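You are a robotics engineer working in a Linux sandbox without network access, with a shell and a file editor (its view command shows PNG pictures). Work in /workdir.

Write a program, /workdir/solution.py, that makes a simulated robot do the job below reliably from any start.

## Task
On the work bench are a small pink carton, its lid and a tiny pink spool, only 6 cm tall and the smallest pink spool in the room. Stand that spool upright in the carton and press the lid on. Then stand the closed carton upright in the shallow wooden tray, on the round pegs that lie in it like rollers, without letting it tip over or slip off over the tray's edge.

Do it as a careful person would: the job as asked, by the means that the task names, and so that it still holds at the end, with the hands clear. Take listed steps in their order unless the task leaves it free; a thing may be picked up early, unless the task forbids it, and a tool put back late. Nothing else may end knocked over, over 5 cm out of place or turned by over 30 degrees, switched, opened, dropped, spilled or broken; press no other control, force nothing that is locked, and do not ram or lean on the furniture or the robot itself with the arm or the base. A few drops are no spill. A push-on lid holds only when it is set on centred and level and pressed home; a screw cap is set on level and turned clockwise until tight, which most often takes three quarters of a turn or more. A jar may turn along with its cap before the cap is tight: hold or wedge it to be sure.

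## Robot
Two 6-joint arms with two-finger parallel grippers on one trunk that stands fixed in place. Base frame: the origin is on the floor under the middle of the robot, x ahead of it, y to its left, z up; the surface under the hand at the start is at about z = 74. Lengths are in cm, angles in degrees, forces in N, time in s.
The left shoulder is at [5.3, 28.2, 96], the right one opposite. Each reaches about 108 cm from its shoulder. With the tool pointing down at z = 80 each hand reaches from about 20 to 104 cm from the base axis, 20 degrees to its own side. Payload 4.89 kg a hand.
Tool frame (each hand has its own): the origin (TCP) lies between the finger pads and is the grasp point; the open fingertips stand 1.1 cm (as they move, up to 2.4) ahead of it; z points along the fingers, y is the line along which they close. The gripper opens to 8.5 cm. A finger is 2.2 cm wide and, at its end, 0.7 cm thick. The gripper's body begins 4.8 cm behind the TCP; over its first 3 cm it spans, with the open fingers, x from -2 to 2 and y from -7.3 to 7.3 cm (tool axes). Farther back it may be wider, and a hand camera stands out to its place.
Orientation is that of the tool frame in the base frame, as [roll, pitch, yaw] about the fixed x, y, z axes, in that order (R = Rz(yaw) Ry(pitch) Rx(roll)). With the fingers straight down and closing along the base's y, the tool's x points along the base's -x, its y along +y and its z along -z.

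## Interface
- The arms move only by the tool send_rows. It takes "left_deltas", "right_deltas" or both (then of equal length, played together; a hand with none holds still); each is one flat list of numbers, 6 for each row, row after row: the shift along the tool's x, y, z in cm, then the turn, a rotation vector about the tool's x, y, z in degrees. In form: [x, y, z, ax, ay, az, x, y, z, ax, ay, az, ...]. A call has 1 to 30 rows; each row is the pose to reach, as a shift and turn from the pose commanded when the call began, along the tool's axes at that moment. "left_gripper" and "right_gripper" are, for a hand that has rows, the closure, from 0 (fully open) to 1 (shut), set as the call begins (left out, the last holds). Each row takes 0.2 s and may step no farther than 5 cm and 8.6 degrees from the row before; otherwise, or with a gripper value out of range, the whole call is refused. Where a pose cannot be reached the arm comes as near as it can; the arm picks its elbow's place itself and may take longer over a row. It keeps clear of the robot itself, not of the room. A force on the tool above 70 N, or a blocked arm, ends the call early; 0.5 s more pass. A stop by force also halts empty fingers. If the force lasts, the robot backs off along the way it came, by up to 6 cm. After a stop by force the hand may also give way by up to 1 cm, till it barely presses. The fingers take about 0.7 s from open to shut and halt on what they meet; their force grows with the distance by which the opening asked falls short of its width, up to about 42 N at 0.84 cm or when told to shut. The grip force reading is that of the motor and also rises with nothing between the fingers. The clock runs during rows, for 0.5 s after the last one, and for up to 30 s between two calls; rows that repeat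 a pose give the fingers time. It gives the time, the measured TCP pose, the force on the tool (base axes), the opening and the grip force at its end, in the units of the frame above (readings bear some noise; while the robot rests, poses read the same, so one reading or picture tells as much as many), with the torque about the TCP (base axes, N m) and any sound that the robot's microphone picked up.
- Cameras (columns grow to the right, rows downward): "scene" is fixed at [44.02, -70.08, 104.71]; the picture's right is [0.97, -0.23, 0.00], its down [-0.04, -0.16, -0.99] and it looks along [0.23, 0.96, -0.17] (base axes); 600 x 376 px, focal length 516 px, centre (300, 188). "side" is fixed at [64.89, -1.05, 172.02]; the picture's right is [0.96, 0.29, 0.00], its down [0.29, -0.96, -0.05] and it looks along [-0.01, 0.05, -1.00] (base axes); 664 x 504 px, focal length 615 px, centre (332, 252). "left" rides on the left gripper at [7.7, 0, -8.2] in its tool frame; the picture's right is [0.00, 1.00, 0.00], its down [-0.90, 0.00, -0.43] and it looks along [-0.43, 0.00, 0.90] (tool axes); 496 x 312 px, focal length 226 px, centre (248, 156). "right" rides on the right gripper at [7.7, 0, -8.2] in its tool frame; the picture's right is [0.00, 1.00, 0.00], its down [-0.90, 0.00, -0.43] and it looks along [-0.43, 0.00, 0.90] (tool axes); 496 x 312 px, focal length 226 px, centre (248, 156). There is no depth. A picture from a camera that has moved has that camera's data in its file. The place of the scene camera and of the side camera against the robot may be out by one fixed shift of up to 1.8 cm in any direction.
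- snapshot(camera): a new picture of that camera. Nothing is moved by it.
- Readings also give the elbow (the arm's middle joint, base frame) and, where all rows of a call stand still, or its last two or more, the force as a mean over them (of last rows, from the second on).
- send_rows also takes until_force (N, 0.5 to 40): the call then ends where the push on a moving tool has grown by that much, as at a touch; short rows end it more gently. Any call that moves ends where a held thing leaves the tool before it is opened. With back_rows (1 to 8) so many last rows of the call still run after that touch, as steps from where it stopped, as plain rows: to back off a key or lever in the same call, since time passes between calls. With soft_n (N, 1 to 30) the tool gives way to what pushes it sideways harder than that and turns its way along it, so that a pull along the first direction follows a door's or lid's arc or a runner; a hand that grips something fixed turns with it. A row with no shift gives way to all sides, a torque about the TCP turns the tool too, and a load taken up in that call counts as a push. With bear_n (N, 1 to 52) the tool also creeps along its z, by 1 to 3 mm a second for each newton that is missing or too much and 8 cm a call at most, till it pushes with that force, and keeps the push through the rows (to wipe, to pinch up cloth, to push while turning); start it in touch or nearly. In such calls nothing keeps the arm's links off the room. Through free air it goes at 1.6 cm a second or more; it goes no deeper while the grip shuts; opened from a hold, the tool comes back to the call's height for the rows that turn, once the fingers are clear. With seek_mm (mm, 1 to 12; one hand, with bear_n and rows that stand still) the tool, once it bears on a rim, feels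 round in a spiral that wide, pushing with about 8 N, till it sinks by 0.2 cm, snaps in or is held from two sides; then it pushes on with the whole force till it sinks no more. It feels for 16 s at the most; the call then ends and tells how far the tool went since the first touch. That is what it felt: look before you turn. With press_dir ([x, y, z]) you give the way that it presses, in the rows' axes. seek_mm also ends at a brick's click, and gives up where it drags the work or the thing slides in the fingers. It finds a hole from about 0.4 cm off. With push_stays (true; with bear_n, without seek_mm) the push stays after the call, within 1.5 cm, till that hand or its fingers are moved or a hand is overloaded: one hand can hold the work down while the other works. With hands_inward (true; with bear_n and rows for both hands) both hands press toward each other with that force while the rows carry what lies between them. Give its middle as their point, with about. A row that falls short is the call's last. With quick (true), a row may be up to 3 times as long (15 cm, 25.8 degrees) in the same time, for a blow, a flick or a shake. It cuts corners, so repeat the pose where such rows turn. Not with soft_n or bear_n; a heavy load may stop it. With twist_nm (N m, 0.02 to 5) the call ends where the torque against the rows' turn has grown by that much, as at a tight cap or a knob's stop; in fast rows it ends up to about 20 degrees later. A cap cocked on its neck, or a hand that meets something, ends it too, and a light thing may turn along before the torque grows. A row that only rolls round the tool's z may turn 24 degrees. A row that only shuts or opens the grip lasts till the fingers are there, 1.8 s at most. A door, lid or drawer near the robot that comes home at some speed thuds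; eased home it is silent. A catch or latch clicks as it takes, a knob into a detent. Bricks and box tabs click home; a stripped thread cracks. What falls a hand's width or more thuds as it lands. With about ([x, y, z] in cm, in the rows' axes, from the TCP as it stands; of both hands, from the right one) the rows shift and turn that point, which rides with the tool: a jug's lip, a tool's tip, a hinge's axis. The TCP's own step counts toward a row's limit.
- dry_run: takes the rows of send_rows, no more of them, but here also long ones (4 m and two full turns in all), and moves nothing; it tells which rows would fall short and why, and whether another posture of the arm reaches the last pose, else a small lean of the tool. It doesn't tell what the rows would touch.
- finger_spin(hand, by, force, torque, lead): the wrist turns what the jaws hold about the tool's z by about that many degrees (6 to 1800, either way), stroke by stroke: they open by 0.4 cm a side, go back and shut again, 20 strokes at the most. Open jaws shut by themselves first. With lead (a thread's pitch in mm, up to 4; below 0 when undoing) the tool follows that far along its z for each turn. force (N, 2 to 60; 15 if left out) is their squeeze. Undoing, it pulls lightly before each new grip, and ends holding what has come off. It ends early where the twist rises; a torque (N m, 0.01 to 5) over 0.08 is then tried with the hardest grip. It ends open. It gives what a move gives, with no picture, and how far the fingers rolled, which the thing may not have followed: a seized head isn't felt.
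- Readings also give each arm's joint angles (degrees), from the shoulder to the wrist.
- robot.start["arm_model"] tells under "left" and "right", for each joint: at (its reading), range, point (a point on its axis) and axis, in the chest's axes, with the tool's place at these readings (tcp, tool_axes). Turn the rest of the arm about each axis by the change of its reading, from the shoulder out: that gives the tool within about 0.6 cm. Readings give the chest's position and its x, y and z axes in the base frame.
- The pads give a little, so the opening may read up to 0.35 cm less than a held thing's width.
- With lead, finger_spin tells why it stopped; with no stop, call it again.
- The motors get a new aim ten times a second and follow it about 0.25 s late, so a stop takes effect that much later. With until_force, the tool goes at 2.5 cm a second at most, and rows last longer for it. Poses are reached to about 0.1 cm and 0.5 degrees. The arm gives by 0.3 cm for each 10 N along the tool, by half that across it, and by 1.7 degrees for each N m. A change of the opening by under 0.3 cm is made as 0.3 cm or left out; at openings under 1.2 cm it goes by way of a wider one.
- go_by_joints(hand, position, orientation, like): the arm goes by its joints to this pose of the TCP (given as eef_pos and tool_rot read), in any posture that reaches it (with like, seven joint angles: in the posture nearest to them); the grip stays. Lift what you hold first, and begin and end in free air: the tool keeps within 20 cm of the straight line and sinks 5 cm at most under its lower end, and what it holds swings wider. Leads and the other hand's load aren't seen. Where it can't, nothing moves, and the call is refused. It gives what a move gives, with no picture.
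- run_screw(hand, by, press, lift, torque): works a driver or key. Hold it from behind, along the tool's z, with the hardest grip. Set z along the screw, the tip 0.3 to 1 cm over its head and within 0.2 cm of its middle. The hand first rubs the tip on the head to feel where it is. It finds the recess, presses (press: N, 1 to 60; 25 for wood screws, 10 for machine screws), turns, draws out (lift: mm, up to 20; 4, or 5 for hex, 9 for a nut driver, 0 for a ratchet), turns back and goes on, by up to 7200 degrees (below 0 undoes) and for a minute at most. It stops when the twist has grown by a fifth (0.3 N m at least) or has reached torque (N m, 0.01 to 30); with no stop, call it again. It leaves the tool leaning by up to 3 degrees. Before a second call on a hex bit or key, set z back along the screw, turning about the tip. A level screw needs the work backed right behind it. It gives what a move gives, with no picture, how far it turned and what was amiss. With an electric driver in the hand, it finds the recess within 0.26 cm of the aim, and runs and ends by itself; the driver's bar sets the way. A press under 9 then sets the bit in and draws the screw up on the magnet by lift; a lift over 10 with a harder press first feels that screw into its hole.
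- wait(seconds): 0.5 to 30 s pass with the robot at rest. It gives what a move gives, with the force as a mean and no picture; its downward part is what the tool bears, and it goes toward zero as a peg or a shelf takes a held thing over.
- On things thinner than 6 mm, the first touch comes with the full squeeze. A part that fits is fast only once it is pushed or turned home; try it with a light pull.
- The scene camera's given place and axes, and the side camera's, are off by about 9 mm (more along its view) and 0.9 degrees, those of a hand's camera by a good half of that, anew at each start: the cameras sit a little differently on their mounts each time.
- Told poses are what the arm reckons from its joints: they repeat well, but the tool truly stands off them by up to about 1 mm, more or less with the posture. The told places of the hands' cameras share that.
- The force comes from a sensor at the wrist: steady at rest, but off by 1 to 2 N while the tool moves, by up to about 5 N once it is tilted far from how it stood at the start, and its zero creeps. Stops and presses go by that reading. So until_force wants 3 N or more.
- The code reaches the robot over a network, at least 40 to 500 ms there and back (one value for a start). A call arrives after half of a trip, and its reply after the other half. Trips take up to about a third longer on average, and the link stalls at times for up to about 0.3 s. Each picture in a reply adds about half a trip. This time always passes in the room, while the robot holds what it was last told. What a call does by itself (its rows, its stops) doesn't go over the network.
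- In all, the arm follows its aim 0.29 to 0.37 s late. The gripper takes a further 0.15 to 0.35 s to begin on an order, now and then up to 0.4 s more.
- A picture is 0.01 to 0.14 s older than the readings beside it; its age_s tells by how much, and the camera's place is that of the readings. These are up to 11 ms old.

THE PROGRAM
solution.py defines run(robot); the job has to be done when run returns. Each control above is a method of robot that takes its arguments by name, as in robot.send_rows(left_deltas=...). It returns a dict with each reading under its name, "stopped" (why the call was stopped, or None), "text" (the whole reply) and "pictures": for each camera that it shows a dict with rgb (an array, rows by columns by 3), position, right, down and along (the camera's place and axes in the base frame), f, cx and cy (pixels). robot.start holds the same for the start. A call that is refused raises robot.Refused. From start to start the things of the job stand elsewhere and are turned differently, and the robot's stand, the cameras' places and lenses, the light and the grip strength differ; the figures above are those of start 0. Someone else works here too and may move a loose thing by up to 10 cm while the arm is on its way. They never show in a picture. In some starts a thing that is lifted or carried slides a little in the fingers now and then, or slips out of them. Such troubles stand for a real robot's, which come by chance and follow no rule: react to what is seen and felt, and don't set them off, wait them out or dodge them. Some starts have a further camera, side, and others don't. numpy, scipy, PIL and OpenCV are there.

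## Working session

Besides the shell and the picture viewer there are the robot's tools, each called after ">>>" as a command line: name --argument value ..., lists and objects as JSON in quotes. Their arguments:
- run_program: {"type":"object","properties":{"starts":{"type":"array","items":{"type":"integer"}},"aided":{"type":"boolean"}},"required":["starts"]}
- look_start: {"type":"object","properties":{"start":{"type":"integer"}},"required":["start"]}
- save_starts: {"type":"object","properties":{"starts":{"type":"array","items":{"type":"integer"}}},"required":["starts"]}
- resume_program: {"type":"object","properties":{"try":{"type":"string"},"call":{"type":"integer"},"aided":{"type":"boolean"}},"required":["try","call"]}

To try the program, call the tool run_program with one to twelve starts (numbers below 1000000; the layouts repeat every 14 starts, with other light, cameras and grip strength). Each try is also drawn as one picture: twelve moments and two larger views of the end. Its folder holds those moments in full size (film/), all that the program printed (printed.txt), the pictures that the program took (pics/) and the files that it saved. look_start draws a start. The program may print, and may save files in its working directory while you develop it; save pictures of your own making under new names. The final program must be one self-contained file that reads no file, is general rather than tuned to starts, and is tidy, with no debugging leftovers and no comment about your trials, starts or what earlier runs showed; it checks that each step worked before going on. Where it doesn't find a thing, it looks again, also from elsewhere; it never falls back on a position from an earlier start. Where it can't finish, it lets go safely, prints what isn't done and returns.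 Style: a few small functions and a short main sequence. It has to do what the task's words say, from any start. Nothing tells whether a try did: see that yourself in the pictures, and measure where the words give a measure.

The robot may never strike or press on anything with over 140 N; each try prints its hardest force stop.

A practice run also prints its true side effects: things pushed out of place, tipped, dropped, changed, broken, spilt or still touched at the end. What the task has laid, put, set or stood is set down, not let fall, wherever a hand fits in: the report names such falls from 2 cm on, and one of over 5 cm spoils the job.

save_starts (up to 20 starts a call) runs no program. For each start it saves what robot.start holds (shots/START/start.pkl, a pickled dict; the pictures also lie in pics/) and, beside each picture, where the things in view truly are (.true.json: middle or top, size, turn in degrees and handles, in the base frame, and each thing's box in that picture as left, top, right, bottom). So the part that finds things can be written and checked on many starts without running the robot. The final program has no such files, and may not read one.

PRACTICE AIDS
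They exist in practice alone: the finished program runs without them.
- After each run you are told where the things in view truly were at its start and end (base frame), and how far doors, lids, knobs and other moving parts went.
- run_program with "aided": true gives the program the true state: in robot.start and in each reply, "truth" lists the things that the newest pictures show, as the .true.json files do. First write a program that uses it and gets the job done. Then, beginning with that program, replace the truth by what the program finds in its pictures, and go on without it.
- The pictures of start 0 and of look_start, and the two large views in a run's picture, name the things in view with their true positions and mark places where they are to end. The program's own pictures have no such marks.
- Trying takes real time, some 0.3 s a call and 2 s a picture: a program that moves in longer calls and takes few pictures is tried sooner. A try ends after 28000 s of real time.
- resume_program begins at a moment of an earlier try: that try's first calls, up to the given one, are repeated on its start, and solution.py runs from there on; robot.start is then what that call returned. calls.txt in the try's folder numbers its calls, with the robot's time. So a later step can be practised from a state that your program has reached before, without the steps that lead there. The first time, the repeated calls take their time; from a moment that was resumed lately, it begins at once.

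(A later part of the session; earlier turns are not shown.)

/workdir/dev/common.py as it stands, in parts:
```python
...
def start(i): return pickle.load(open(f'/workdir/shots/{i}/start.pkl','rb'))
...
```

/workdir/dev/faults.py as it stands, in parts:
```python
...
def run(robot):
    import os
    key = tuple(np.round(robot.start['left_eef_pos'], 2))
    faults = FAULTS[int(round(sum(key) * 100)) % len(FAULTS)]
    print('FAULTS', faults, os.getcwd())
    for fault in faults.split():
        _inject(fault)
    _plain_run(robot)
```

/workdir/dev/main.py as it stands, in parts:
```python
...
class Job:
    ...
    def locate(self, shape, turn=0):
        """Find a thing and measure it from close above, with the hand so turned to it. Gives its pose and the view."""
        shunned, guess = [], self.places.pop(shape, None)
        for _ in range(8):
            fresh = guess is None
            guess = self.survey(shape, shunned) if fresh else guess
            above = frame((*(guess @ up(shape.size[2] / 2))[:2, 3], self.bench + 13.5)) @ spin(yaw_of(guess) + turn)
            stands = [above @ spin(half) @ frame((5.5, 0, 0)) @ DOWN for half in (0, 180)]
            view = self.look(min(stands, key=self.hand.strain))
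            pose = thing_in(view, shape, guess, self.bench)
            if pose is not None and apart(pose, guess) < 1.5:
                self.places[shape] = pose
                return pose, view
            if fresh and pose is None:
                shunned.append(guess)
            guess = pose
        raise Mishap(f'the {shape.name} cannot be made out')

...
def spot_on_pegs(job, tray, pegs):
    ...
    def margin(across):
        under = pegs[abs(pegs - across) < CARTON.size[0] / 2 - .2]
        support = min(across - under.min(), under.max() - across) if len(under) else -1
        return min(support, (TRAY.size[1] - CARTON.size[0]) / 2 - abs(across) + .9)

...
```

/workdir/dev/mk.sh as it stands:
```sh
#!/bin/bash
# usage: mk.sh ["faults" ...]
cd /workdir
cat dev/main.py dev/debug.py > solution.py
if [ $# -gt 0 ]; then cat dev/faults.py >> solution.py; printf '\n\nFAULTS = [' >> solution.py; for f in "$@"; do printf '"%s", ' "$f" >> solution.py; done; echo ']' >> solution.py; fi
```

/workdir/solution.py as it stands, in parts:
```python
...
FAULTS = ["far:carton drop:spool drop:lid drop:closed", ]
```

```bash
cd /workdir && for k in 32 36; do echo == $k; grep -E "^##|^thing|^took|^bare|^lower 4 to 8[12].* True|^pegs 0.[1-9]" runs/015_start$k/notes.txt | cut -c1-110 | uniq; done; echo == 30;  grep -A100 "FAULT drop lid" runs/015_start30/notes.txt | cut -c1-120 | head -32
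```

```text
== 32
thing lid [70.42, -18.55, 74.0, -0.12, 1.0]
thing carton [57.3, -25.06, 74.05, -2.03, 1.0]
thing carton [57.35, -25.09, 74.05, -2.14, 1.0]
bare [66.5, 18.0, 74.05, -0.0, 1.0]
thing carton [57.37, -25.11, 74.05, -2.4, 1.0]
took carton 3.96 [56.61, -25.03, 84.38, -2.53, -0.91]
thing carton [66.23, 17.96, 74.05, 0.25, 1.0]
thing spool [68.8, 4.8, 74.05, 0.15, 1.0]
took spool 2.81 [68.77, 4.83, 85.29, 0.3, -1.0]
## FAULT drop spool [67.54, 8.67, 89.88, 0.3, -1.0]
## stand_spool: the spool is not held as it should be
thing carton [66.23, 17.97, 74.05, 0.15, 1.0]
thing spool [67.55, 8.68, 74.05, -6.8, 1.0]
thing spool [67.52, 8.71, 74.05, -8.66, 1.0]
took spool 2.76 [67.49, 8.68, 85.3, -8.6, -1.0]
thing carton [66.16, 17.96, 74.05, 0.47, 1.0]
thing carton [66.17, 17.92, 74.05, 0.28, 1.0]
thing lid [70.09, -18.0, 74.05, -0.09, 1.0]
took lid 4.53 [70.15, -17.99, 80.44, -0.4, -1.0]
## FAULT drop lid [70.79, -0.01, 84.96, 0.0, -1.0]
## close_carton: the lid is not held as it should be
thing lid [70.7, -0.03, 74.05, -3.52, 1.0]
thing lid [70.68, -0.01, 74.05, -3.76, 1.0]
took lid 4.49 [70.75, 0.04, 80.46, -3.4, -1.0]
thing carton [66.23, 18.0, 74.05, 0.15, 1.0]
lower 4 to 81.87 True 82.21 w 4.49 stopped in row 11 (left hand): the force on the tool changed by as much as 
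pegs 0.2 [-3.3, -0.35, 2.73] [92.19, 12.22, 74.05, 179.87, 1.0]
pegs 0.2 [-2.75, 0.33, 3.27] [91.82, 12.24, 74.05, 0.16, 1.0]
thing closed carton [66.35, 17.93, 74.05, -0.31, 1.0]
took closed carton 4.49 [66.32, 18.02, 84.55, -0.3, -1.0]
## FAULT drop closed carton [79.01, 17.87, 89.35, -0.3, -1.0]
## stand_carton: the closed carton is not held as it should be
pegs 0.2 [-2.71, 0.33, 3.26] [92.23, 12.21, 74.05, 0.08, 1.0]
pegs 0.2 [-2.75, 0.29, 3.22] [92.05, 12.25, 74.05, 0.08, 1.0]
thing closed carton [76.65, 17.78, 77.05, 0.8, 0.04]
thing closed carton [76.57, 17.76, 77.05, 0.7, 0.04]
bare [68.0, -7.0, 74.05, -0.0, 1.0]
thing closed carton [76.57, 17.78, 77.05, 0.78, 0.04]
took closed carton 4.49 [70.44, 17.69, 82.46, 0.53, -0.74]
thing closed carton [67.98, -6.94, 74.05, 30.13, 1.0]
took closed carton 4.49 [67.98, -6.92, 84.58, 30.2, -1.0]
pegs 0.3 [-3.33, -0.35, 2.64] [91.31, 12.72, 74.05, 0.51, 1.0]
pegs 0.3 [-3.29, -0.32, 2.67] [91.33, 12.69, 74.05, 0.25, 1.0]
pegs 0.3 [-3.25, -0.27, 2.71] [91.29, 12.64, 74.05, 0.29, 1.0]
pegs 0.3 [-2.73, 0.25, 3.23] [91.29, 12.63, 74.05, 179.99, 1.0]
thing tray [91.33, 12.69, 74.05, 0.25, 1.0]
pegs 0.3 [-3.29, -0.32, 2.67] [91.33, 12.69, 74.05, 0.25, 1.0]
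thing closed carton [89.24, 13.76, 76.05, 90.35, 1.0]
## Done.
== 36
thing lid [64.19, -18.45, 74.0, 0.07, 1.0]
thing carton [52.96, -24.18, 74.01, 31.25, 1.0]
thing carton [52.9, -24.21, 74.01, 30.87, 1.0]
bare [64.5, 0.5, 74.01, -0.0, 1.0]
thing carton [52.91, -24.23, 74.01, 31.02, 1.0]
took carton 5.89 [52.61, -23.71, 84.06, -59.07, -0.91]
thing carton [64.37, 0.67, 74.01, 29.59, 1.0]
thing spool [64.76, 19.99, 74.01, 0.54, 1.0]
took spool 2.75 [64.74, 20.02, 85.24, 0.3, -1.0]
## FAULT drop spool [65.92, 7.87, 89.75, 0.3, -1.0]
## stand_spool: the spool is not held as it should be
thing carton [64.37, 0.69, 74.01, 29.54, 1.0]
thing spool [65.77, 8.71, 74.01, 5.77, 1.0]
thing spool [65.74, 8.78, 74.01, 0.75, 1.0]
took spool 2.75 [65.74, 8.77, 85.25, 0.5, -1.0]
thing carton [64.34, 0.62, 74.01, 29.53, 1.0]
thing carton [64.34, 0.6, 74.01, 29.52, 1.0]
thing lid [64.91, -18.1, 74.01, 0.08, 1.0]
took lid 4.48 [64.98, -18.07, 80.44, 0.1, -1.0]
## FAULT drop lid [67.06, -7.33, 84.96, 0.1, -1.0]
## close_carton: the lid is not held as it should be
thing lid [66.96, -7.56, 74.01, -0.11, 1.0]
thing lid [66.96, -7.49, 74.01, -0.22, 1.0]
took lid 4.48 [66.92, -7.52, 80.44, -0.1, -1.0]
thing carton [64.36, 0.67, 74.01, 29.65, 1.0]
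lower 4 to 81.82 True 82.21 w 4.48 stopped in row 10 (left hand): the force on the tool changed by as much as 
pegs 0.22 [-2.7, 0.23, 3.17] [87.2, 12.26, 74.01, 0.76, 1.0]
pegs 0.22 [-2.7, 0.22, 3.16] [86.86, 12.27, 74.01, 0.58, 1.0]
pegs 0.22 [-2.65, 0.27, 3.21] [86.59, 12.22, 74.01, 0.13, 1.0]
thing closed carton [64.39, 0.62, 74.01, 29.34, 1.0]
took closed carton 4.48 [64.42, 0.67, 84.58, 29.2, -1.0]
## FAULT drop closed carton [75.89, 3.65, 89.07, 29.2, -1.0]
## stand_carton: the closed carton is not held as it should be
pegs 0.21 [-2.63, 0.36, 3.25] [86.75, 12.19, 74.01, 0.27, 1.0]
thing closed carton [75.81, 3.61, 74.01, 28.62, 1.0]
thing closed carton [75.82, 3.59, 74.01, 28.67, 1.0]
took closed carton 4.48 [75.81, 3.57, 84.6, 28.6, -1.0]
pegs 0.29 [-2.81, 0.22, 3.2] [86.23, 12.1, 74.01, 0.72, 1.0]
pegs 0.29 [-2.86, 0.16, 3.15] [86.24, 12.15, 74.01, 0.72, 1.0]
pegs 0.29 [-2.86, 0.16, 3.15] [86.25, 12.15, 74.01, 0.72, 1.0]
pegs 0.29 [-2.86, 0.16, 3.15] [86.26, 12.15, 74.01, 0.72, 1.0]
thing tray [86.23, 12.1, 74.01, 0.72, 1.0]
pegs 0.29 [-2.81, 0.22, 3.2] [86.23, 12.1, 74.01, 0.72, 1.0]
thing closed carton [86.21, 10.87, 76.01, -89.6, 1.0]
## Done.
== 30
## FAULT drop lid [65.81, -1.95, 84.98, 0.1, -1.0]
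-- look 39 t 225.7 [66.66, 9.31, 87.52, 60.6, -1.0]
## close_carton: the lid is not held as it should be
-- look 40 t 234.7 [70.48, -13.1, 87.52, -0.1, -1.0]
   fit lid 1 0.0 [64.95, -13.14, 74.03, -0.27, 1.0]
   search lid 1 0.95 [66.0, -2.0, 74.03, -0.0, 1.0]
   fit lid 1 1.0 [65.79, -2.08, 74.07, -0.1, 1.0]
thing lid [65.79, -2.08, 74.03, -0.1, 1.0]
-- look 41 t 236.9 [71.21, -2.05, 87.53, -0.1, -1.0]
   fit lid 1 1.0 [65.84, -2.05, 73.97, -0.21, 1.0]
thing lid [65.84, -2.05, 74.03, -0.21, 1.0]
lower 4 to 76.44 True 78.66 w 6.54 stopped in row 21 (left hand): the force on the tool changed by as much as was asked;
## close_carton: the fingers met something on the way to the lid
-- look 42 t 251.8 [71.31, -2.0, 87.51, -0.1, -1.0]
   fit lid 1 1.0 [65.81, -2.02, 73.98, -0.15, 1.0]
thing lid [65.81, -2.02, 74.03, -0.15, 1.0]
lower 4 to 76.44 True 78.3 w 6.54 stopped in row 21 (left hand): the force on the tool changed by as much as was asked; 
## close_carton: the fingers met something on the way to the lid
-- look 43 t 267.1 [71.31, -2.01, 87.56, -0.1, -1.0]
   fit lid 1 1.0 [65.81, -2.03, 73.99, -0.23, 1.0]
thing lid [65.81, -2.03, 74.03, -0.23, 1.0]
lower 4 to 76.44 True 78.28 w 6.54 stopped in row 21 (left hand): the force on the tool changed by as much as was asked;
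## close_carton: the fingers met something on the way to the lid
## Not done: press the lid on, stand the carton on the pegs
```

View /workdir/runs/015_start30/film.png

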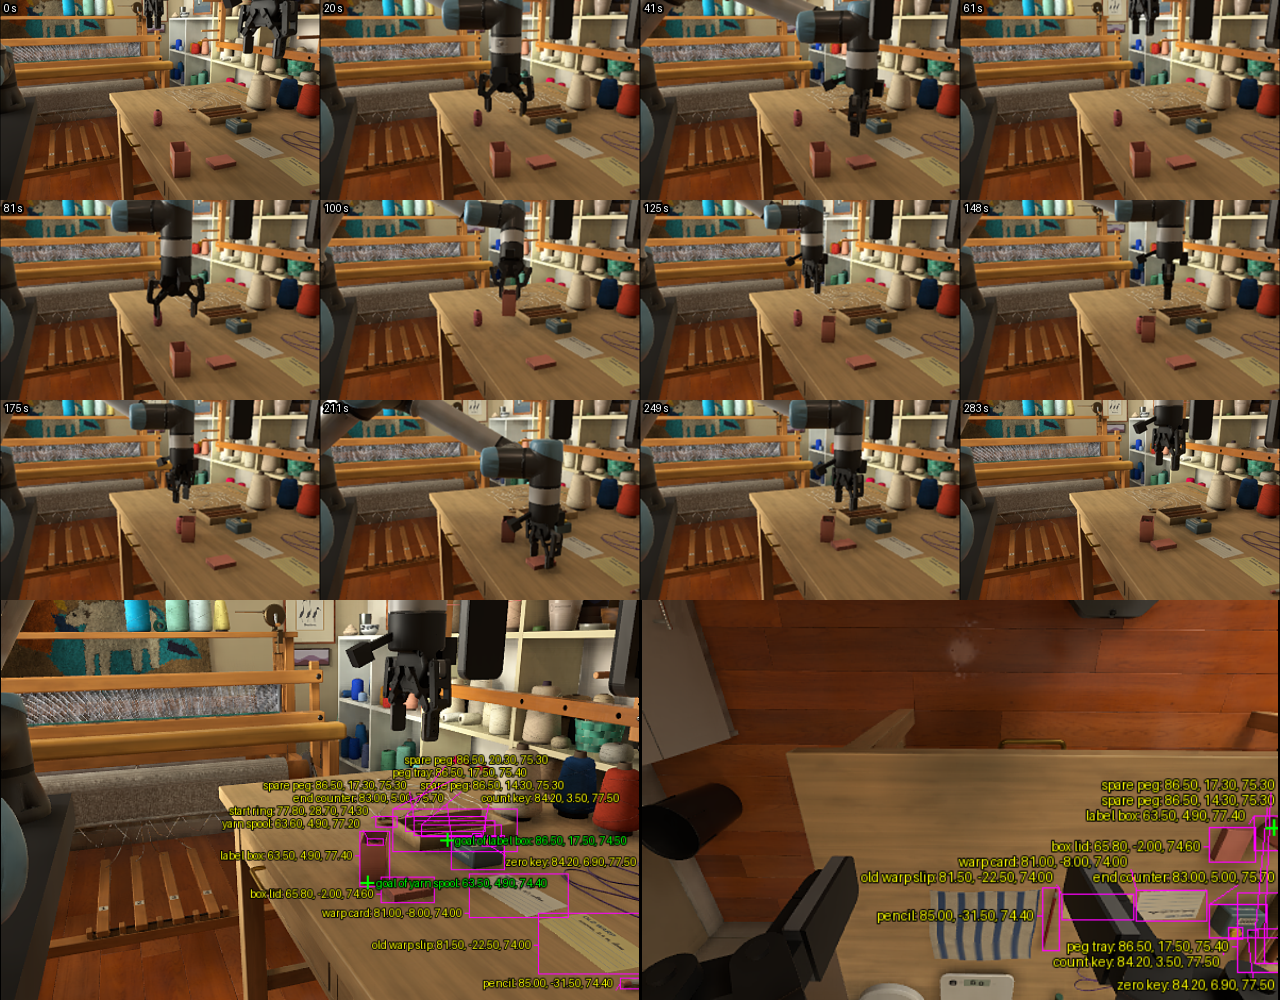

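```bash
cd /workdir && python - <<'EOF'
s=open('dev/main.py').read()
def rep(a,b,n=1):
    global s
    assert s.count(a)==n,(s.count(a),a)
    s=s.replace(a,b)
rep("shunned, guess = [], self.places.pop(shape, None)","shunned, guess = [], self.places.get(shape)")
rep("""            if fresh and pose is None:
                shunned.append(guess)
""","""            self.places.pop(shape, None)
            if fresh and pose is None:
                shunned.append(guess)
""")
rep("- abs(across) + .9)","- abs(across) + .5)")
open('dev/main.py','w').write(s)
f=open('dev/faults.py').read()
f=f.replace("""    key = tuple(np.round(robot.start['left_eef_pos'], 2))
    faults = FAULTS[int(round(sum(key) * 100)) % len(FAULTS)]
    print('FAULTS', faults, os.getcwd())""","""    faults = dict(f.split('=') for f in FAULTS).get(os.getcwd().split('start')[-1], '')
    print('FAULTS', faults)""")
open('dev/faults.py','w').write(f)
EOF
dev/mk.sh "30=far:carton drop:lid" "29=tumble:spool tumble:lid tumble:closed" "33=late:spool late:lid late:closed" "34=slide:spool slide:lid slide:closed"
```

```text
(no output)
```

>>> run_program --starts '[30,29,33,34]'

```text
start 30: the program ran to its end; ended at 286 s after 155 calls; force stops 0; side effects: none; picture: runs/016_start30/film.png
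truly, at the start (base frame, cm): yarn spool middle [58.6, 19.0, 76.8], turned 103.0 degrees; label box top [53.4, -12.5, 74.4], turned 169.0 degrees; label box middle [53.4, -12.5, 77.4], turned 169.0 degrees; peg tray top [86.5, 17.5, 74.5], turned -90.0 degrees; box lid middle [65.0, -13.0, 74.6], turned -90.0 degrees; old warp slip middle [81.5, -22.5, 74.0], its own corners [[78.3, -15.9, 74.0], [77.2, -28.5, 74.0], [84.7, -29.2, 74.0], [85.8, -16.5, 74.0]], 100% lying open; pencil middle [85.0, -31.5, 74.4], turned -2.0 degrees; warp card middle [81.0, -8.0, 74.0], turned -86.0 degrees; start ring middle [77.8, 28.7, 74.3], turned -90.0 degrees; count key middle [84.2, 3.5, 77.5], slid to -0.0 (shut 0.0, open 0.4); end counter middle [83.0, 5.0, 75.7], turned -90.0 degrees; zero key middle [84.2, 6.9, 77.5], slid to -0.0 (shut 0.0, open 0.4); woven sample middle [87.7, -45.2, 74.1], its own corners [[77.1, -34.4, 74.2], [77.6, -56.1, 74.1], [97.6, -55.7, 74.1], [97.1, -34.0, 74.1]], 100% lying open; spare peg middle [86.5, 20.3, 75.3], turned -90.0 degrees; spare peg middle [86.5, 17.3, 75.3], turned -90.0 degrees; peg tray middle [86.5, 17.5, 75.4], turned -90.0 degrees
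truly, at the end (base frame, cm): yarn spool middle [86.1, 16.2, 79.3], turned -80.0 degrees; label box top [86.2, 16.2, 76.4], turned -1.0 degrees; label box middle [86.2, 16.2, 79.4], turned -1.0 degrees; peg tray top [86.5, 17.5, 74.5], turned -90.0 degrees; box lid middle [86.2, 16.2, 82.4], turned 179.0 degrees; zero key middle [84.2, 6.9, 77.5], slid to -0.0 (shut 0.0, open 0.4); count key middle [84.2, 3.5, 77.5], slid to -0.0 (shut 0.0, open 0.4); spare peg middle [86.5, 14.3, 75.3], turned -90.0 degrees; end counter middle [83.0, 5.0, 75.7], turned -90.0 degrees; spare peg middle [86.5, 17.3, 75.3], turned -90.0 degrees; peg tray middle [86.5, 17.5, 75.4], turned -90.0 degrees; spare peg middle [86.5, 20.3, 75.3], turned -90.0 degrees; warp cone middle [105.0, 22.0, 82.0], turned -90.0 degrees; warp card middle [81.0, -8.0, 74.0], turned -86.0 degrees; start ring middle [77.8, 28.7, 74.3], turned -90.0 degrees; yarn cone middle [117.0, 7.5, 81.0], turned -90.0 degrees
truly, parts that move: count key slides from 0 (shut) to 4 (open) mm: -0 at the start, -0 to -0 on the way, -0 at the end; zero key slides from 0 (shut) to 4 (open) mm: -0 at the start, -0 to -0 on the way, -0 at the end; tool drawer slides from 0 (shut) to 300 (open) mm: 0 at the start, 0 to 0 on the way, 0 at the end; shuttle drawer slides from 0 (shut) to 300 (open) mm: 0 at the start, 0 to 0 on the way, 0 at the end
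FAULTS far:carton drop:lid
close_carton: the lid is not held as it should be
Done.

start 29: the program ran to its end; ended at 394 s after 237 calls; force stops 0; side effects: yarn spool tipped; label box tipped; picture: runs/016_start29/film.png
truly, at the start (base frame, cm): yarn spool middle [62.6, 4.2, 76.8], turned -17.0 degrees; label box top [48.8, -16.3, 74.4], turned 165.0 degrees; label box middle [48.8, -16.3, 77.4], turned 165.0 degrees; peg tray top [81.5, 17.5, 74.5], turned -90.0 degrees; pencil middle [80.0, -31.5, 74.4], turned -2.0 degrees; old warp slip middle [76.5, -22.5, 74.0], its own corners [[73.3, -15.9, 74.0], [72.2, -28.5, 74.0], [79.7, -29.2, 74.0], [80.8, -16.5, 74.0]], 100% lying open; box lid middle [60.0, -13.0, 74.6], turned -90.0 degrees; woven sample middle [82.7, -45.2, 74.1], its own corners [[72.1, -34.4, 74.2], [72.6, -56.1, 74.1], [92.6, -55.7, 74.1], [92.1, -34.0, 74.1]], 100% lying open; start ring middle [72.8, 28.7, 74.3], turned -90.0 degrees; warp card middle [76.0, -8.0, 74.0], turned -86.0 degrees; zero key middle [79.2, 6.9, 77.5], slid to -0.0 (shut 0.0, open 0.4); spare peg middle [81.5, 20.3, 75.3], turned -90.0 degrees
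truly, at the end (base frame, cm): yarn spool middle [61.7, 6.9, 75.7], turned 18.0 degrees; label box top [62.5, 3.9, 77.0], turned -163.0 degrees; label box middle [61.6, 6.7, 77.0], turned -163.0 degrees; peg tray top [81.5, 17.5, 74.5], turned -90.0 degrees; box lid middle [59.3, 14.9, 74.6], turned -164.0 degrees; zero key middle [79.2, 6.9, 77.5], slid to -0.0 (shut 0.0, open 0.4); count key middle [79.2, 3.5, 77.5], slid to -0.0 (shut 0.0, open 0.4); end counter middle [78.0, 5.0, 75.7], turned -90.0 degrees; spare peg middle [81.5, 14.3, 75.3], turned -90.0 degrees; spare peg middle [81.5, 17.3, 75.3], turned -90.0 degrees; peg tray middle [81.5, 17.5, 75.4], turned -90.0 degrees; start ring middle [72.8, 28.7, 74.3], turned -90.0 degrees; spare peg middle [81.5, 20.3, 75.3], turned -90.0 degrees; warp card middle [76.0, -8.0, 74.0], turned -86.0 degrees; shuttle drawer middle [63.6, 30.7, 62.6], slid to 0.0 (shut 0.0, open 30.0); old warp slip middle [76.5, -22.5, 74.0], its own corners [[73.3, -15.9, 74.0], [72.2, -28.5, 74.0], [79.7, -29.2, 74.0], [80.8, -16.5, 74.0]], 100% lying open
truly, parts that move: zero key slides from 0 (shut) to 4 (open) mm: -0 at the start, -0 to -0 on the way, -0 at the end; count key slides from 0 (shut) to 4 (open) mm: -0 at the start, -0 to -0 on the way, -0 at the end; tool drawer slides from 0 (shut) to 300 (open) mm: 0 at the start, 0 to 0 on the way, 0 at the end; shuttle drawer slides from 0 (shut) to 300 (open) mm: 0 at the start, 0 to 0 on the way, 0 at the end
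FAULTS tumble:spool tumble:lid tumble:closed
stand_spool: the spool is not held as it should be
close_carton: the lid is not held as it should be
stand_carton: the closed carton is not held as it should be
stand_carton: a pose is out of reach
stand_carton: a pose is out of reach
stand_carton: a pose is out of reach
Not done: stand the carton on the pegs

start 33: the program ran to its end; ended at 242 s after 172 calls; force stops 0; side effects: yarn spool was dropped, not set down; picture: runs/016_start33/film.png
truly, at the start (base frame, cm): yarn spool middle [62.9, 36.6, 76.8], turned 18.0 degrees; label box top [74.9, 3.6, 74.4], turned -74.0 degrees; label box middle [74.9, 3.6, 77.4], turned -74.0 degrees; peg tray top [86.5, 17.5, 74.5], turned -90.0 degrees; box lid middle [65.0, -13.0, 74.6], turned -90.0 degrees; start ring middle [77.8, 28.7, 74.3], turned -90.0 degrees; spare peg middle [86.5, 20.3, 75.3], turned -90.0 degrees; spare peg middle [86.5, 17.3, 75.3], turned -90.0 degrees; peg tray middle [86.5, 17.5, 75.4], turned -90.0 degrees; spare peg middle [86.5, 14.3, 75.3], turned -90.0 degrees; warp card middle [81.0, -8.0, 74.0], turned -86.0 degrees; old warp slip middle [81.5, -22.5, 74.0], its own corners [[78.3, -15.9, 74.0], [77.2, -28.5, 74.0], [84.7, -29.2, 74.0], [85.8, -16.5, 74.0]], 100% lying open; zero key middle [84.2, 6.9, 77.5], slid to -0.0 (shut 0.0, open 0.4); shuttle drawer middle [68.6, 30.7, 62.6], slid to 0.0 (shut 0.0, open 30.0); warp yarn middle [91.9, 46.5, 74.2]; end counter middle [83.0, 5.0, 75.7], turned -90.0 degrees
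truly, at the end (base frame, cm): yarn spool middle [75.0, 3.8, 77.2], turned -62.0 degrees; label box top [74.9, 3.6, 74.4], turned -74.0 degrees; label box middle [74.9, 3.6, 77.4], turned -74.0 degrees; peg tray top [86.5, 17.5, 74.5], turned -90.0 degrees; box lid middle [75.5, 4.4, 81.2], turned -75.0 degrees; count key middle [84.2, 3.5, 77.5], slid to -0.0 (shut 0.0, open 0.4); zero key middle [84.2, 6.9, 77.5], slid to -0.0 (shut 0.0, open 0.4); warp card middle [81.0, -8.0, 74.0], turned -86.0 degrees; end counter middle [83.0, 5.0, 75.7], turned -90.0 degrees; old warp slip middle [81.5, -22.5, 74.0], its own corners [[78.3, -15.9, 74.0], [77.2, -28.5, 74.0], [84.7, -29.2, 74.0], [85.8, -16.5, 74.0]], 100% lying open; spare peg middle [86.5, 14.3, 75.3], turned -90.0 degrees; spare peg middle [86.5, 17.3, 75.3], turned -90.0 degrees; peg tray middle [86.5, 17.5, 75.4], turned -90.0 degrees; spare peg middle [86.5, 20.3, 75.3], turned -90.0 degrees; pencil middle [85.0, -31.5, 74.4], turned -2.0 degrees; leftover yarn middle [104.1, -13.4, 75.7]
truly, parts that move: zero key slides from 0 (shut) to 4 (open) mm: -0 at the start, -0 to -0 on the way, -0 at the end; shuttle drawer slides from 0 (shut) to 300 (open) mm: 0 at the start, 0 to 0 on the way, 0 at the end; count key slides from 0 (shut) to 4 (open) mm: -0 at the start, -0 to -0 on the way, -0 at the end; tool drawer slides from 0 (shut) to 300 (open) mm: 0 at the start, 0 to 0 on the way, 0 at the end
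FAULTS late:spool late:lid late:closed
close_carton: the lid is not held as it should be
close_carton: the lid is nowhere to be seen
close_carton: the lid is nowhere to be seen
close_carton: the lid is nowhere to be seen
Not done: press the lid on, stand the carton on the pegs

start 34: the program ran to its end; ended at 166 s after 108 calls; force stops 0; side effects: none; picture: runs/016_start34/film.png
truly, at the start (base frame, cm): yarn spool middle [62.6, 32.6, 76.8], turned 73.0 degrees; label box top [75.3, 6.3, 74.4], turned -4.0 degrees; label box middle [75.3, 6.3, 77.4], turned -4.0 degrees; peg tray top [86.5, 17.5, 74.5], turned -90.0 degrees; start ring middle [77.8, 28.7, 74.3], turned -90.0 degrees; box lid middle [65.0, -13.0, 74.6], turned -90.0 degrees; spare peg middle [86.5, 20.3, 75.3], turned -90.0 degrees; shuttle drawer middle [68.6, 30.7, 62.6], slid to 0.0 (shut 0.0, open 30.0); spare peg middle [86.5, 17.3, 75.3], turned -90.0 degrees; peg tray middle [86.5, 17.5, 75.4], turned -90.0 degrees; spare peg middle [86.5, 14.3, 75.3], turned -90.0 degrees; warp yarn middle [91.9, 46.5, 74.2]; zero key middle [84.2, 6.9, 77.5], slid to -0.0 (shut 0.0, open 0.4); warp card middle [81.0, -8.0, 74.0], turned -86.0 degrees; old warp slip middle [81.5, -22.5, 74.0], its own corners [[78.3, -15.9, 74.0], [77.2, -28.5, 74.0], [84.7, -29.2, 74.0], [85.8, -16.5, 74.0]], 100% lying open; end counter middle [83.0, 5.0, 75.7], turned -90.0 degrees
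truly, at the end (base frame, cm): yarn spool middle [86.6, 18.5, 79.3], turned 76.0 degrees; label box top [86.4, 18.6, 76.4], turned 0.0 degrees; label box middle [86.4, 18.6, 79.4], turned 0.0 degrees; peg tray top [86.5, 17.5, 74.5], turned -90.0 degrees; box lid middle [86.4, 18.6, 82.4], turned 180.0 degrees; zero key middle [84.2, 6.9, 77.5], slid to -0.0 (shut 0.0, open 0.4); count key middle [84.2, 3.5, 77.5], slid to -0.0 (shut 0.0, open 0.4); spare peg middle [86.5, 14.3, 75.3], turned -90.0 degrees; spare peg middle [86.5, 17.3, 75.3], turned -90.0 degrees; peg tray middle [86.5, 17.5, 75.4], turned -90.0 degrees; spare peg middle [86.5, 20.3, 75.3], turned -90.0 degrees; end counter middle [83.0, 5.0, 75.7], turned -90.0 degrees; warp cone middle [105.0, 22.0, 82.0], turned -90.0 degrees; start ring middle [77.8, 28.7, 74.3], turned -90.0 degrees; warp card middle [81.0, -8.0, 74.0], turned -86.0 degrees; yarn cone middle [117.0, 7.5, 81.0], turned -90.0 degrees
truly, parts that move: shuttle drawer slides from 0 (shut) to 300 (open) mm: 0 at the start, 0 to 0 on the way, 0 at the end; zero key slides from 0 (shut) to 4 (open) mm: -0 at the start, -0 to -0 on the way, -0 at the end; count key slides from 0 (shut) to 4 (open) mm: -0 at the start, -0 to -0 on the way, -0 at the end; tool drawer slides from 0 (shut) to 300 (open) mm: 0 at the start, 0 to 0 on the way, 0 at the end
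FAULTS slide:spool slide:lid slide:closed
Done.
```

```bash
cd /workdir && echo == 34; grep -E "^##|^held|^lower 4 to 8[12].* True" runs/016_start34/notes.txt | cut -c1-100; echo == 29;  grep -E "^##|^thing|^took|^bare" runs/016_start29/notes.txt | cut -c1-100; echo == 33;  grep -A60 "FAULT drop lid" runs/016_start33/notes.txt | cut -c1-100 | head -40
```

```text
== 34
## FAULT slide, true in hand [0.46, 0.01, 7.54]
held spool [0.3, 0.03, -0.04] [-0.08, 3.01, 0.09]
## FAULT slide, true in hand [-0.27, -0.04, 2.73]
held lid [-0.3, 0.07, 0.25] [0.02, 8.58, -0.25]
lower 4 to 81.92 True 82.32 w 4.48 stopped in row 10 (left hand): the force on the tool changed by a
## FAULT slide, true in hand [0.36, -0.02, 6.81]
held closed carton [0.28, 0.03, 0.36] [0.2, 7.9, -0.42]
## Done.
== 29
thing lid [59.9, -13.01, 74.0, -0.08, 1.0]
thing carton [48.71, -16.36, 73.91, 75.22, 1.0]
thing spool [62.54, 4.16, 73.91, -1.55, 1.0]
took spool 2.75 [62.46, 4.09, 85.15, -1.5, -1.0]
## FAULT drop spool [66.05, 4.07, 89.63, -1.1, -0.64]
## stand_spool: the spool is not held as it should be
thing carton [48.71, -16.36, 73.91, 74.99, 1.0]
thing spool [69.1, 3.75, 73.91, -0.63, 1.0]
thing spool [69.09, 3.76, 73.91, 1.36, 1.0]
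took spool 2.75 [69.12, 3.73, 85.1, 1.4, -1.0]
thing carton [48.72, -16.32, 73.91, 74.82, 1.0]
thing carton [48.76, -16.32, 73.91, 74.89, 1.0]
thing lid [59.91, -13.08, 73.91, -0.14, 1.0]
took lid 4.49 [59.86, -13.13, 80.33, 0.2, -1.0]
## FAULT drop lid [66.01, 3.97, 84.8, 0.42, -0.64]
## close_carton: the lid is not held as it should be
thing lid [71.44, 5.9, 73.91, 8.86, 1.0]
thing lid [71.41, 5.93, 73.91, 8.69, 1.0]
took lid 4.49 [71.36, 5.95, 80.32, 8.7, -1.0]
thing carton [48.7, -16.34, 73.91, 74.8, 1.0]
thing closed carton [48.84, -16.5, 73.91, 74.43, 1.0]
took closed carton 4.49 [48.84, -16.49, 84.42, -105.6, -1.0]
## FAULT drop closed carton [65.99, 4.12, 89.18, -105.45, -0.64]
## stand_carton: the closed carton is not held as it should be
thing closed carton None
thing closed carton [62.4, 4.26, 76.91, 107.04, 0.04]
thing closed carton [62.41, 4.27, 76.91, 107.09, 0.04]
bare [57.5, -8.0, 73.91, -0.0, 1.0]
thing closed carton [62.41, 4.25, 76.91, 107.08, 0.04]
took closed carton 4.49 [60.63, 10.05, 82.36, -73.0, -0.74]
## stand_carton: a pose is out of reach
thing closed carton [62.38, 4.31, 76.91, 106.77, 0.04]
bare [58.0, -8.0, 73.91, -0.0, 1.0]
thing closed carton [62.36, 4.33, 76.91, 106.62, 0.04]
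took closed carton 4.49 [60.53, 10.21, 82.36, -73.33, -0.74]
## stand_carton: a pose is out of reach
thing closed carton [62.18, 4.64, 76.91, 106.34, 0.04]
bare [57.5, -8.5, 73.91, -0.0, 1.0]
thing closed carton [62.17, 4.63, 76.91, 106.29, 0.04]
took closed carton 4.49 [60.48, 10.55, 82.37, -74.03, -0.73]
## stand_carton: a pose is out of reach
## Not done: stand the carton on the pegs
== 33
## FAULT drop lid [75.42, 3.94, 85.88, 16.1, -1.0]
lower 4 to 81.86 True 84.43 w 0.0 stopped in row 10 (left hand): the force on the tool changed by as
-- look 26 t 127.4 [80.18, 5.17, 87.52, 15.6, -1.0]
## close_carton: the lid is not held as it should be
-- look 27 t 134.9 [70.53, -13.1, 87.54, 0.1, -1.0]
   fit lid 1 0.0 [65.04, -13.05, 74.03, -0.07, 1.0]
   search lid 1 0.5 [82.5, 11.0, 74.03, 75.0, 1.0]
   fit lid 1 0.22 [82.25, 10.84, 74.02, 63.27, 1.0]
   search lid 1 0.62 [75.0, 3.5, 80.33, 15.0, 1.0]
   fit lid 1 0.41 [74.43, 3.88, 80.28, -1.6, 1.0]
   search lid 1 0.57 [75.0, 3.5, 79.83, 30.0, 1.0]
   fit lid 1 0.22 [75.21, 3.59, 79.83, 27.0, 1.0]
   search lid 1 0.66 [74.0, 2.5, 80.83, 30.0, 1.0]
   fit lid 1 0.27 [74.61, 2.61, 80.87, 31.39, 1.0]
thing lid None
-- look 28 t 138.2 [60.03, 24.09, 107.9, 0.2, -1.0]
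-- look 29 t 140.2 [59.94, 2.0, 108.03, -0.2, -1.0]
-- look 30 t 142.5 [59.99, -20.06, 108.03, -0.2, -1.0]
   search lid 3 0.38 [81.0, 4.5, 74.03, 105.0, 1.0]
   search lid 3 0.59 [75.0, 4.0, 80.33, 15.0, 1.0]
-- look 31 t 145.5 [80.3, 5.51, 87.62, 15.0, -1.0]
   fit lid 1 0.54 [75.16, 4.11, 80.49, 15.63, 1.0]
   search lid 1 0.65 [79.0, 5.5, 74.03, 105.0, 1.0]
   fit lid 1 0.46 [79.08, 5.41, 74.03, 112.17, 1.0]
   search lid 1 0.87 [75.0, 4.0, 80.33, 15.0, 1.0]
   fit lid 1 0.54 [75.16, 4.11, 80.49, 15.63, 1.0]
   search lid 1 0.83 [75.0, 4.0, 79.83, 15.0, 1.0]
   fit lid 1 0.5 [75.15, 4.05, 79.97, 16.15, 1.0]
   search lid 1 0.87 [75.0, 4.0, 80.83, 15.0, 1.0]
   fit lid 1 0.57 [75.16, 4.16, 80.92, 15.78, 1.0]
thing lid None
-- look 32 t 148.7 [59.91, 24.01, 107.88, 0.3, -1.0]
-- look 33 t 150.7 [59.94, 1.95, 107.98, -0.0, -1.0]
-- look 34 t 152.7 [59.93, -19.98, 108.11, 0.0, -1.0]
   search lid 3 0.38 [81.0, 4.5, 74.03, 105.0, 1.0]
   search lid 3 0.31 [72.0, 3.5, 80.33, 105.0, 1.0]
-- look 35 t 155.4 [48.09, -14.04, 105.87, -0.0, -1.0]
   search lid 4 0.34 [81.0, 4.5, 74.03, 105.0, 1.0]
   search lid 4 0.31 [72.0, 3.5, 80.33, 105.0, 1.0]
-- look 36 t 158.2 [48.03, 18.02, 105.91, 0.0, -1.0]
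```

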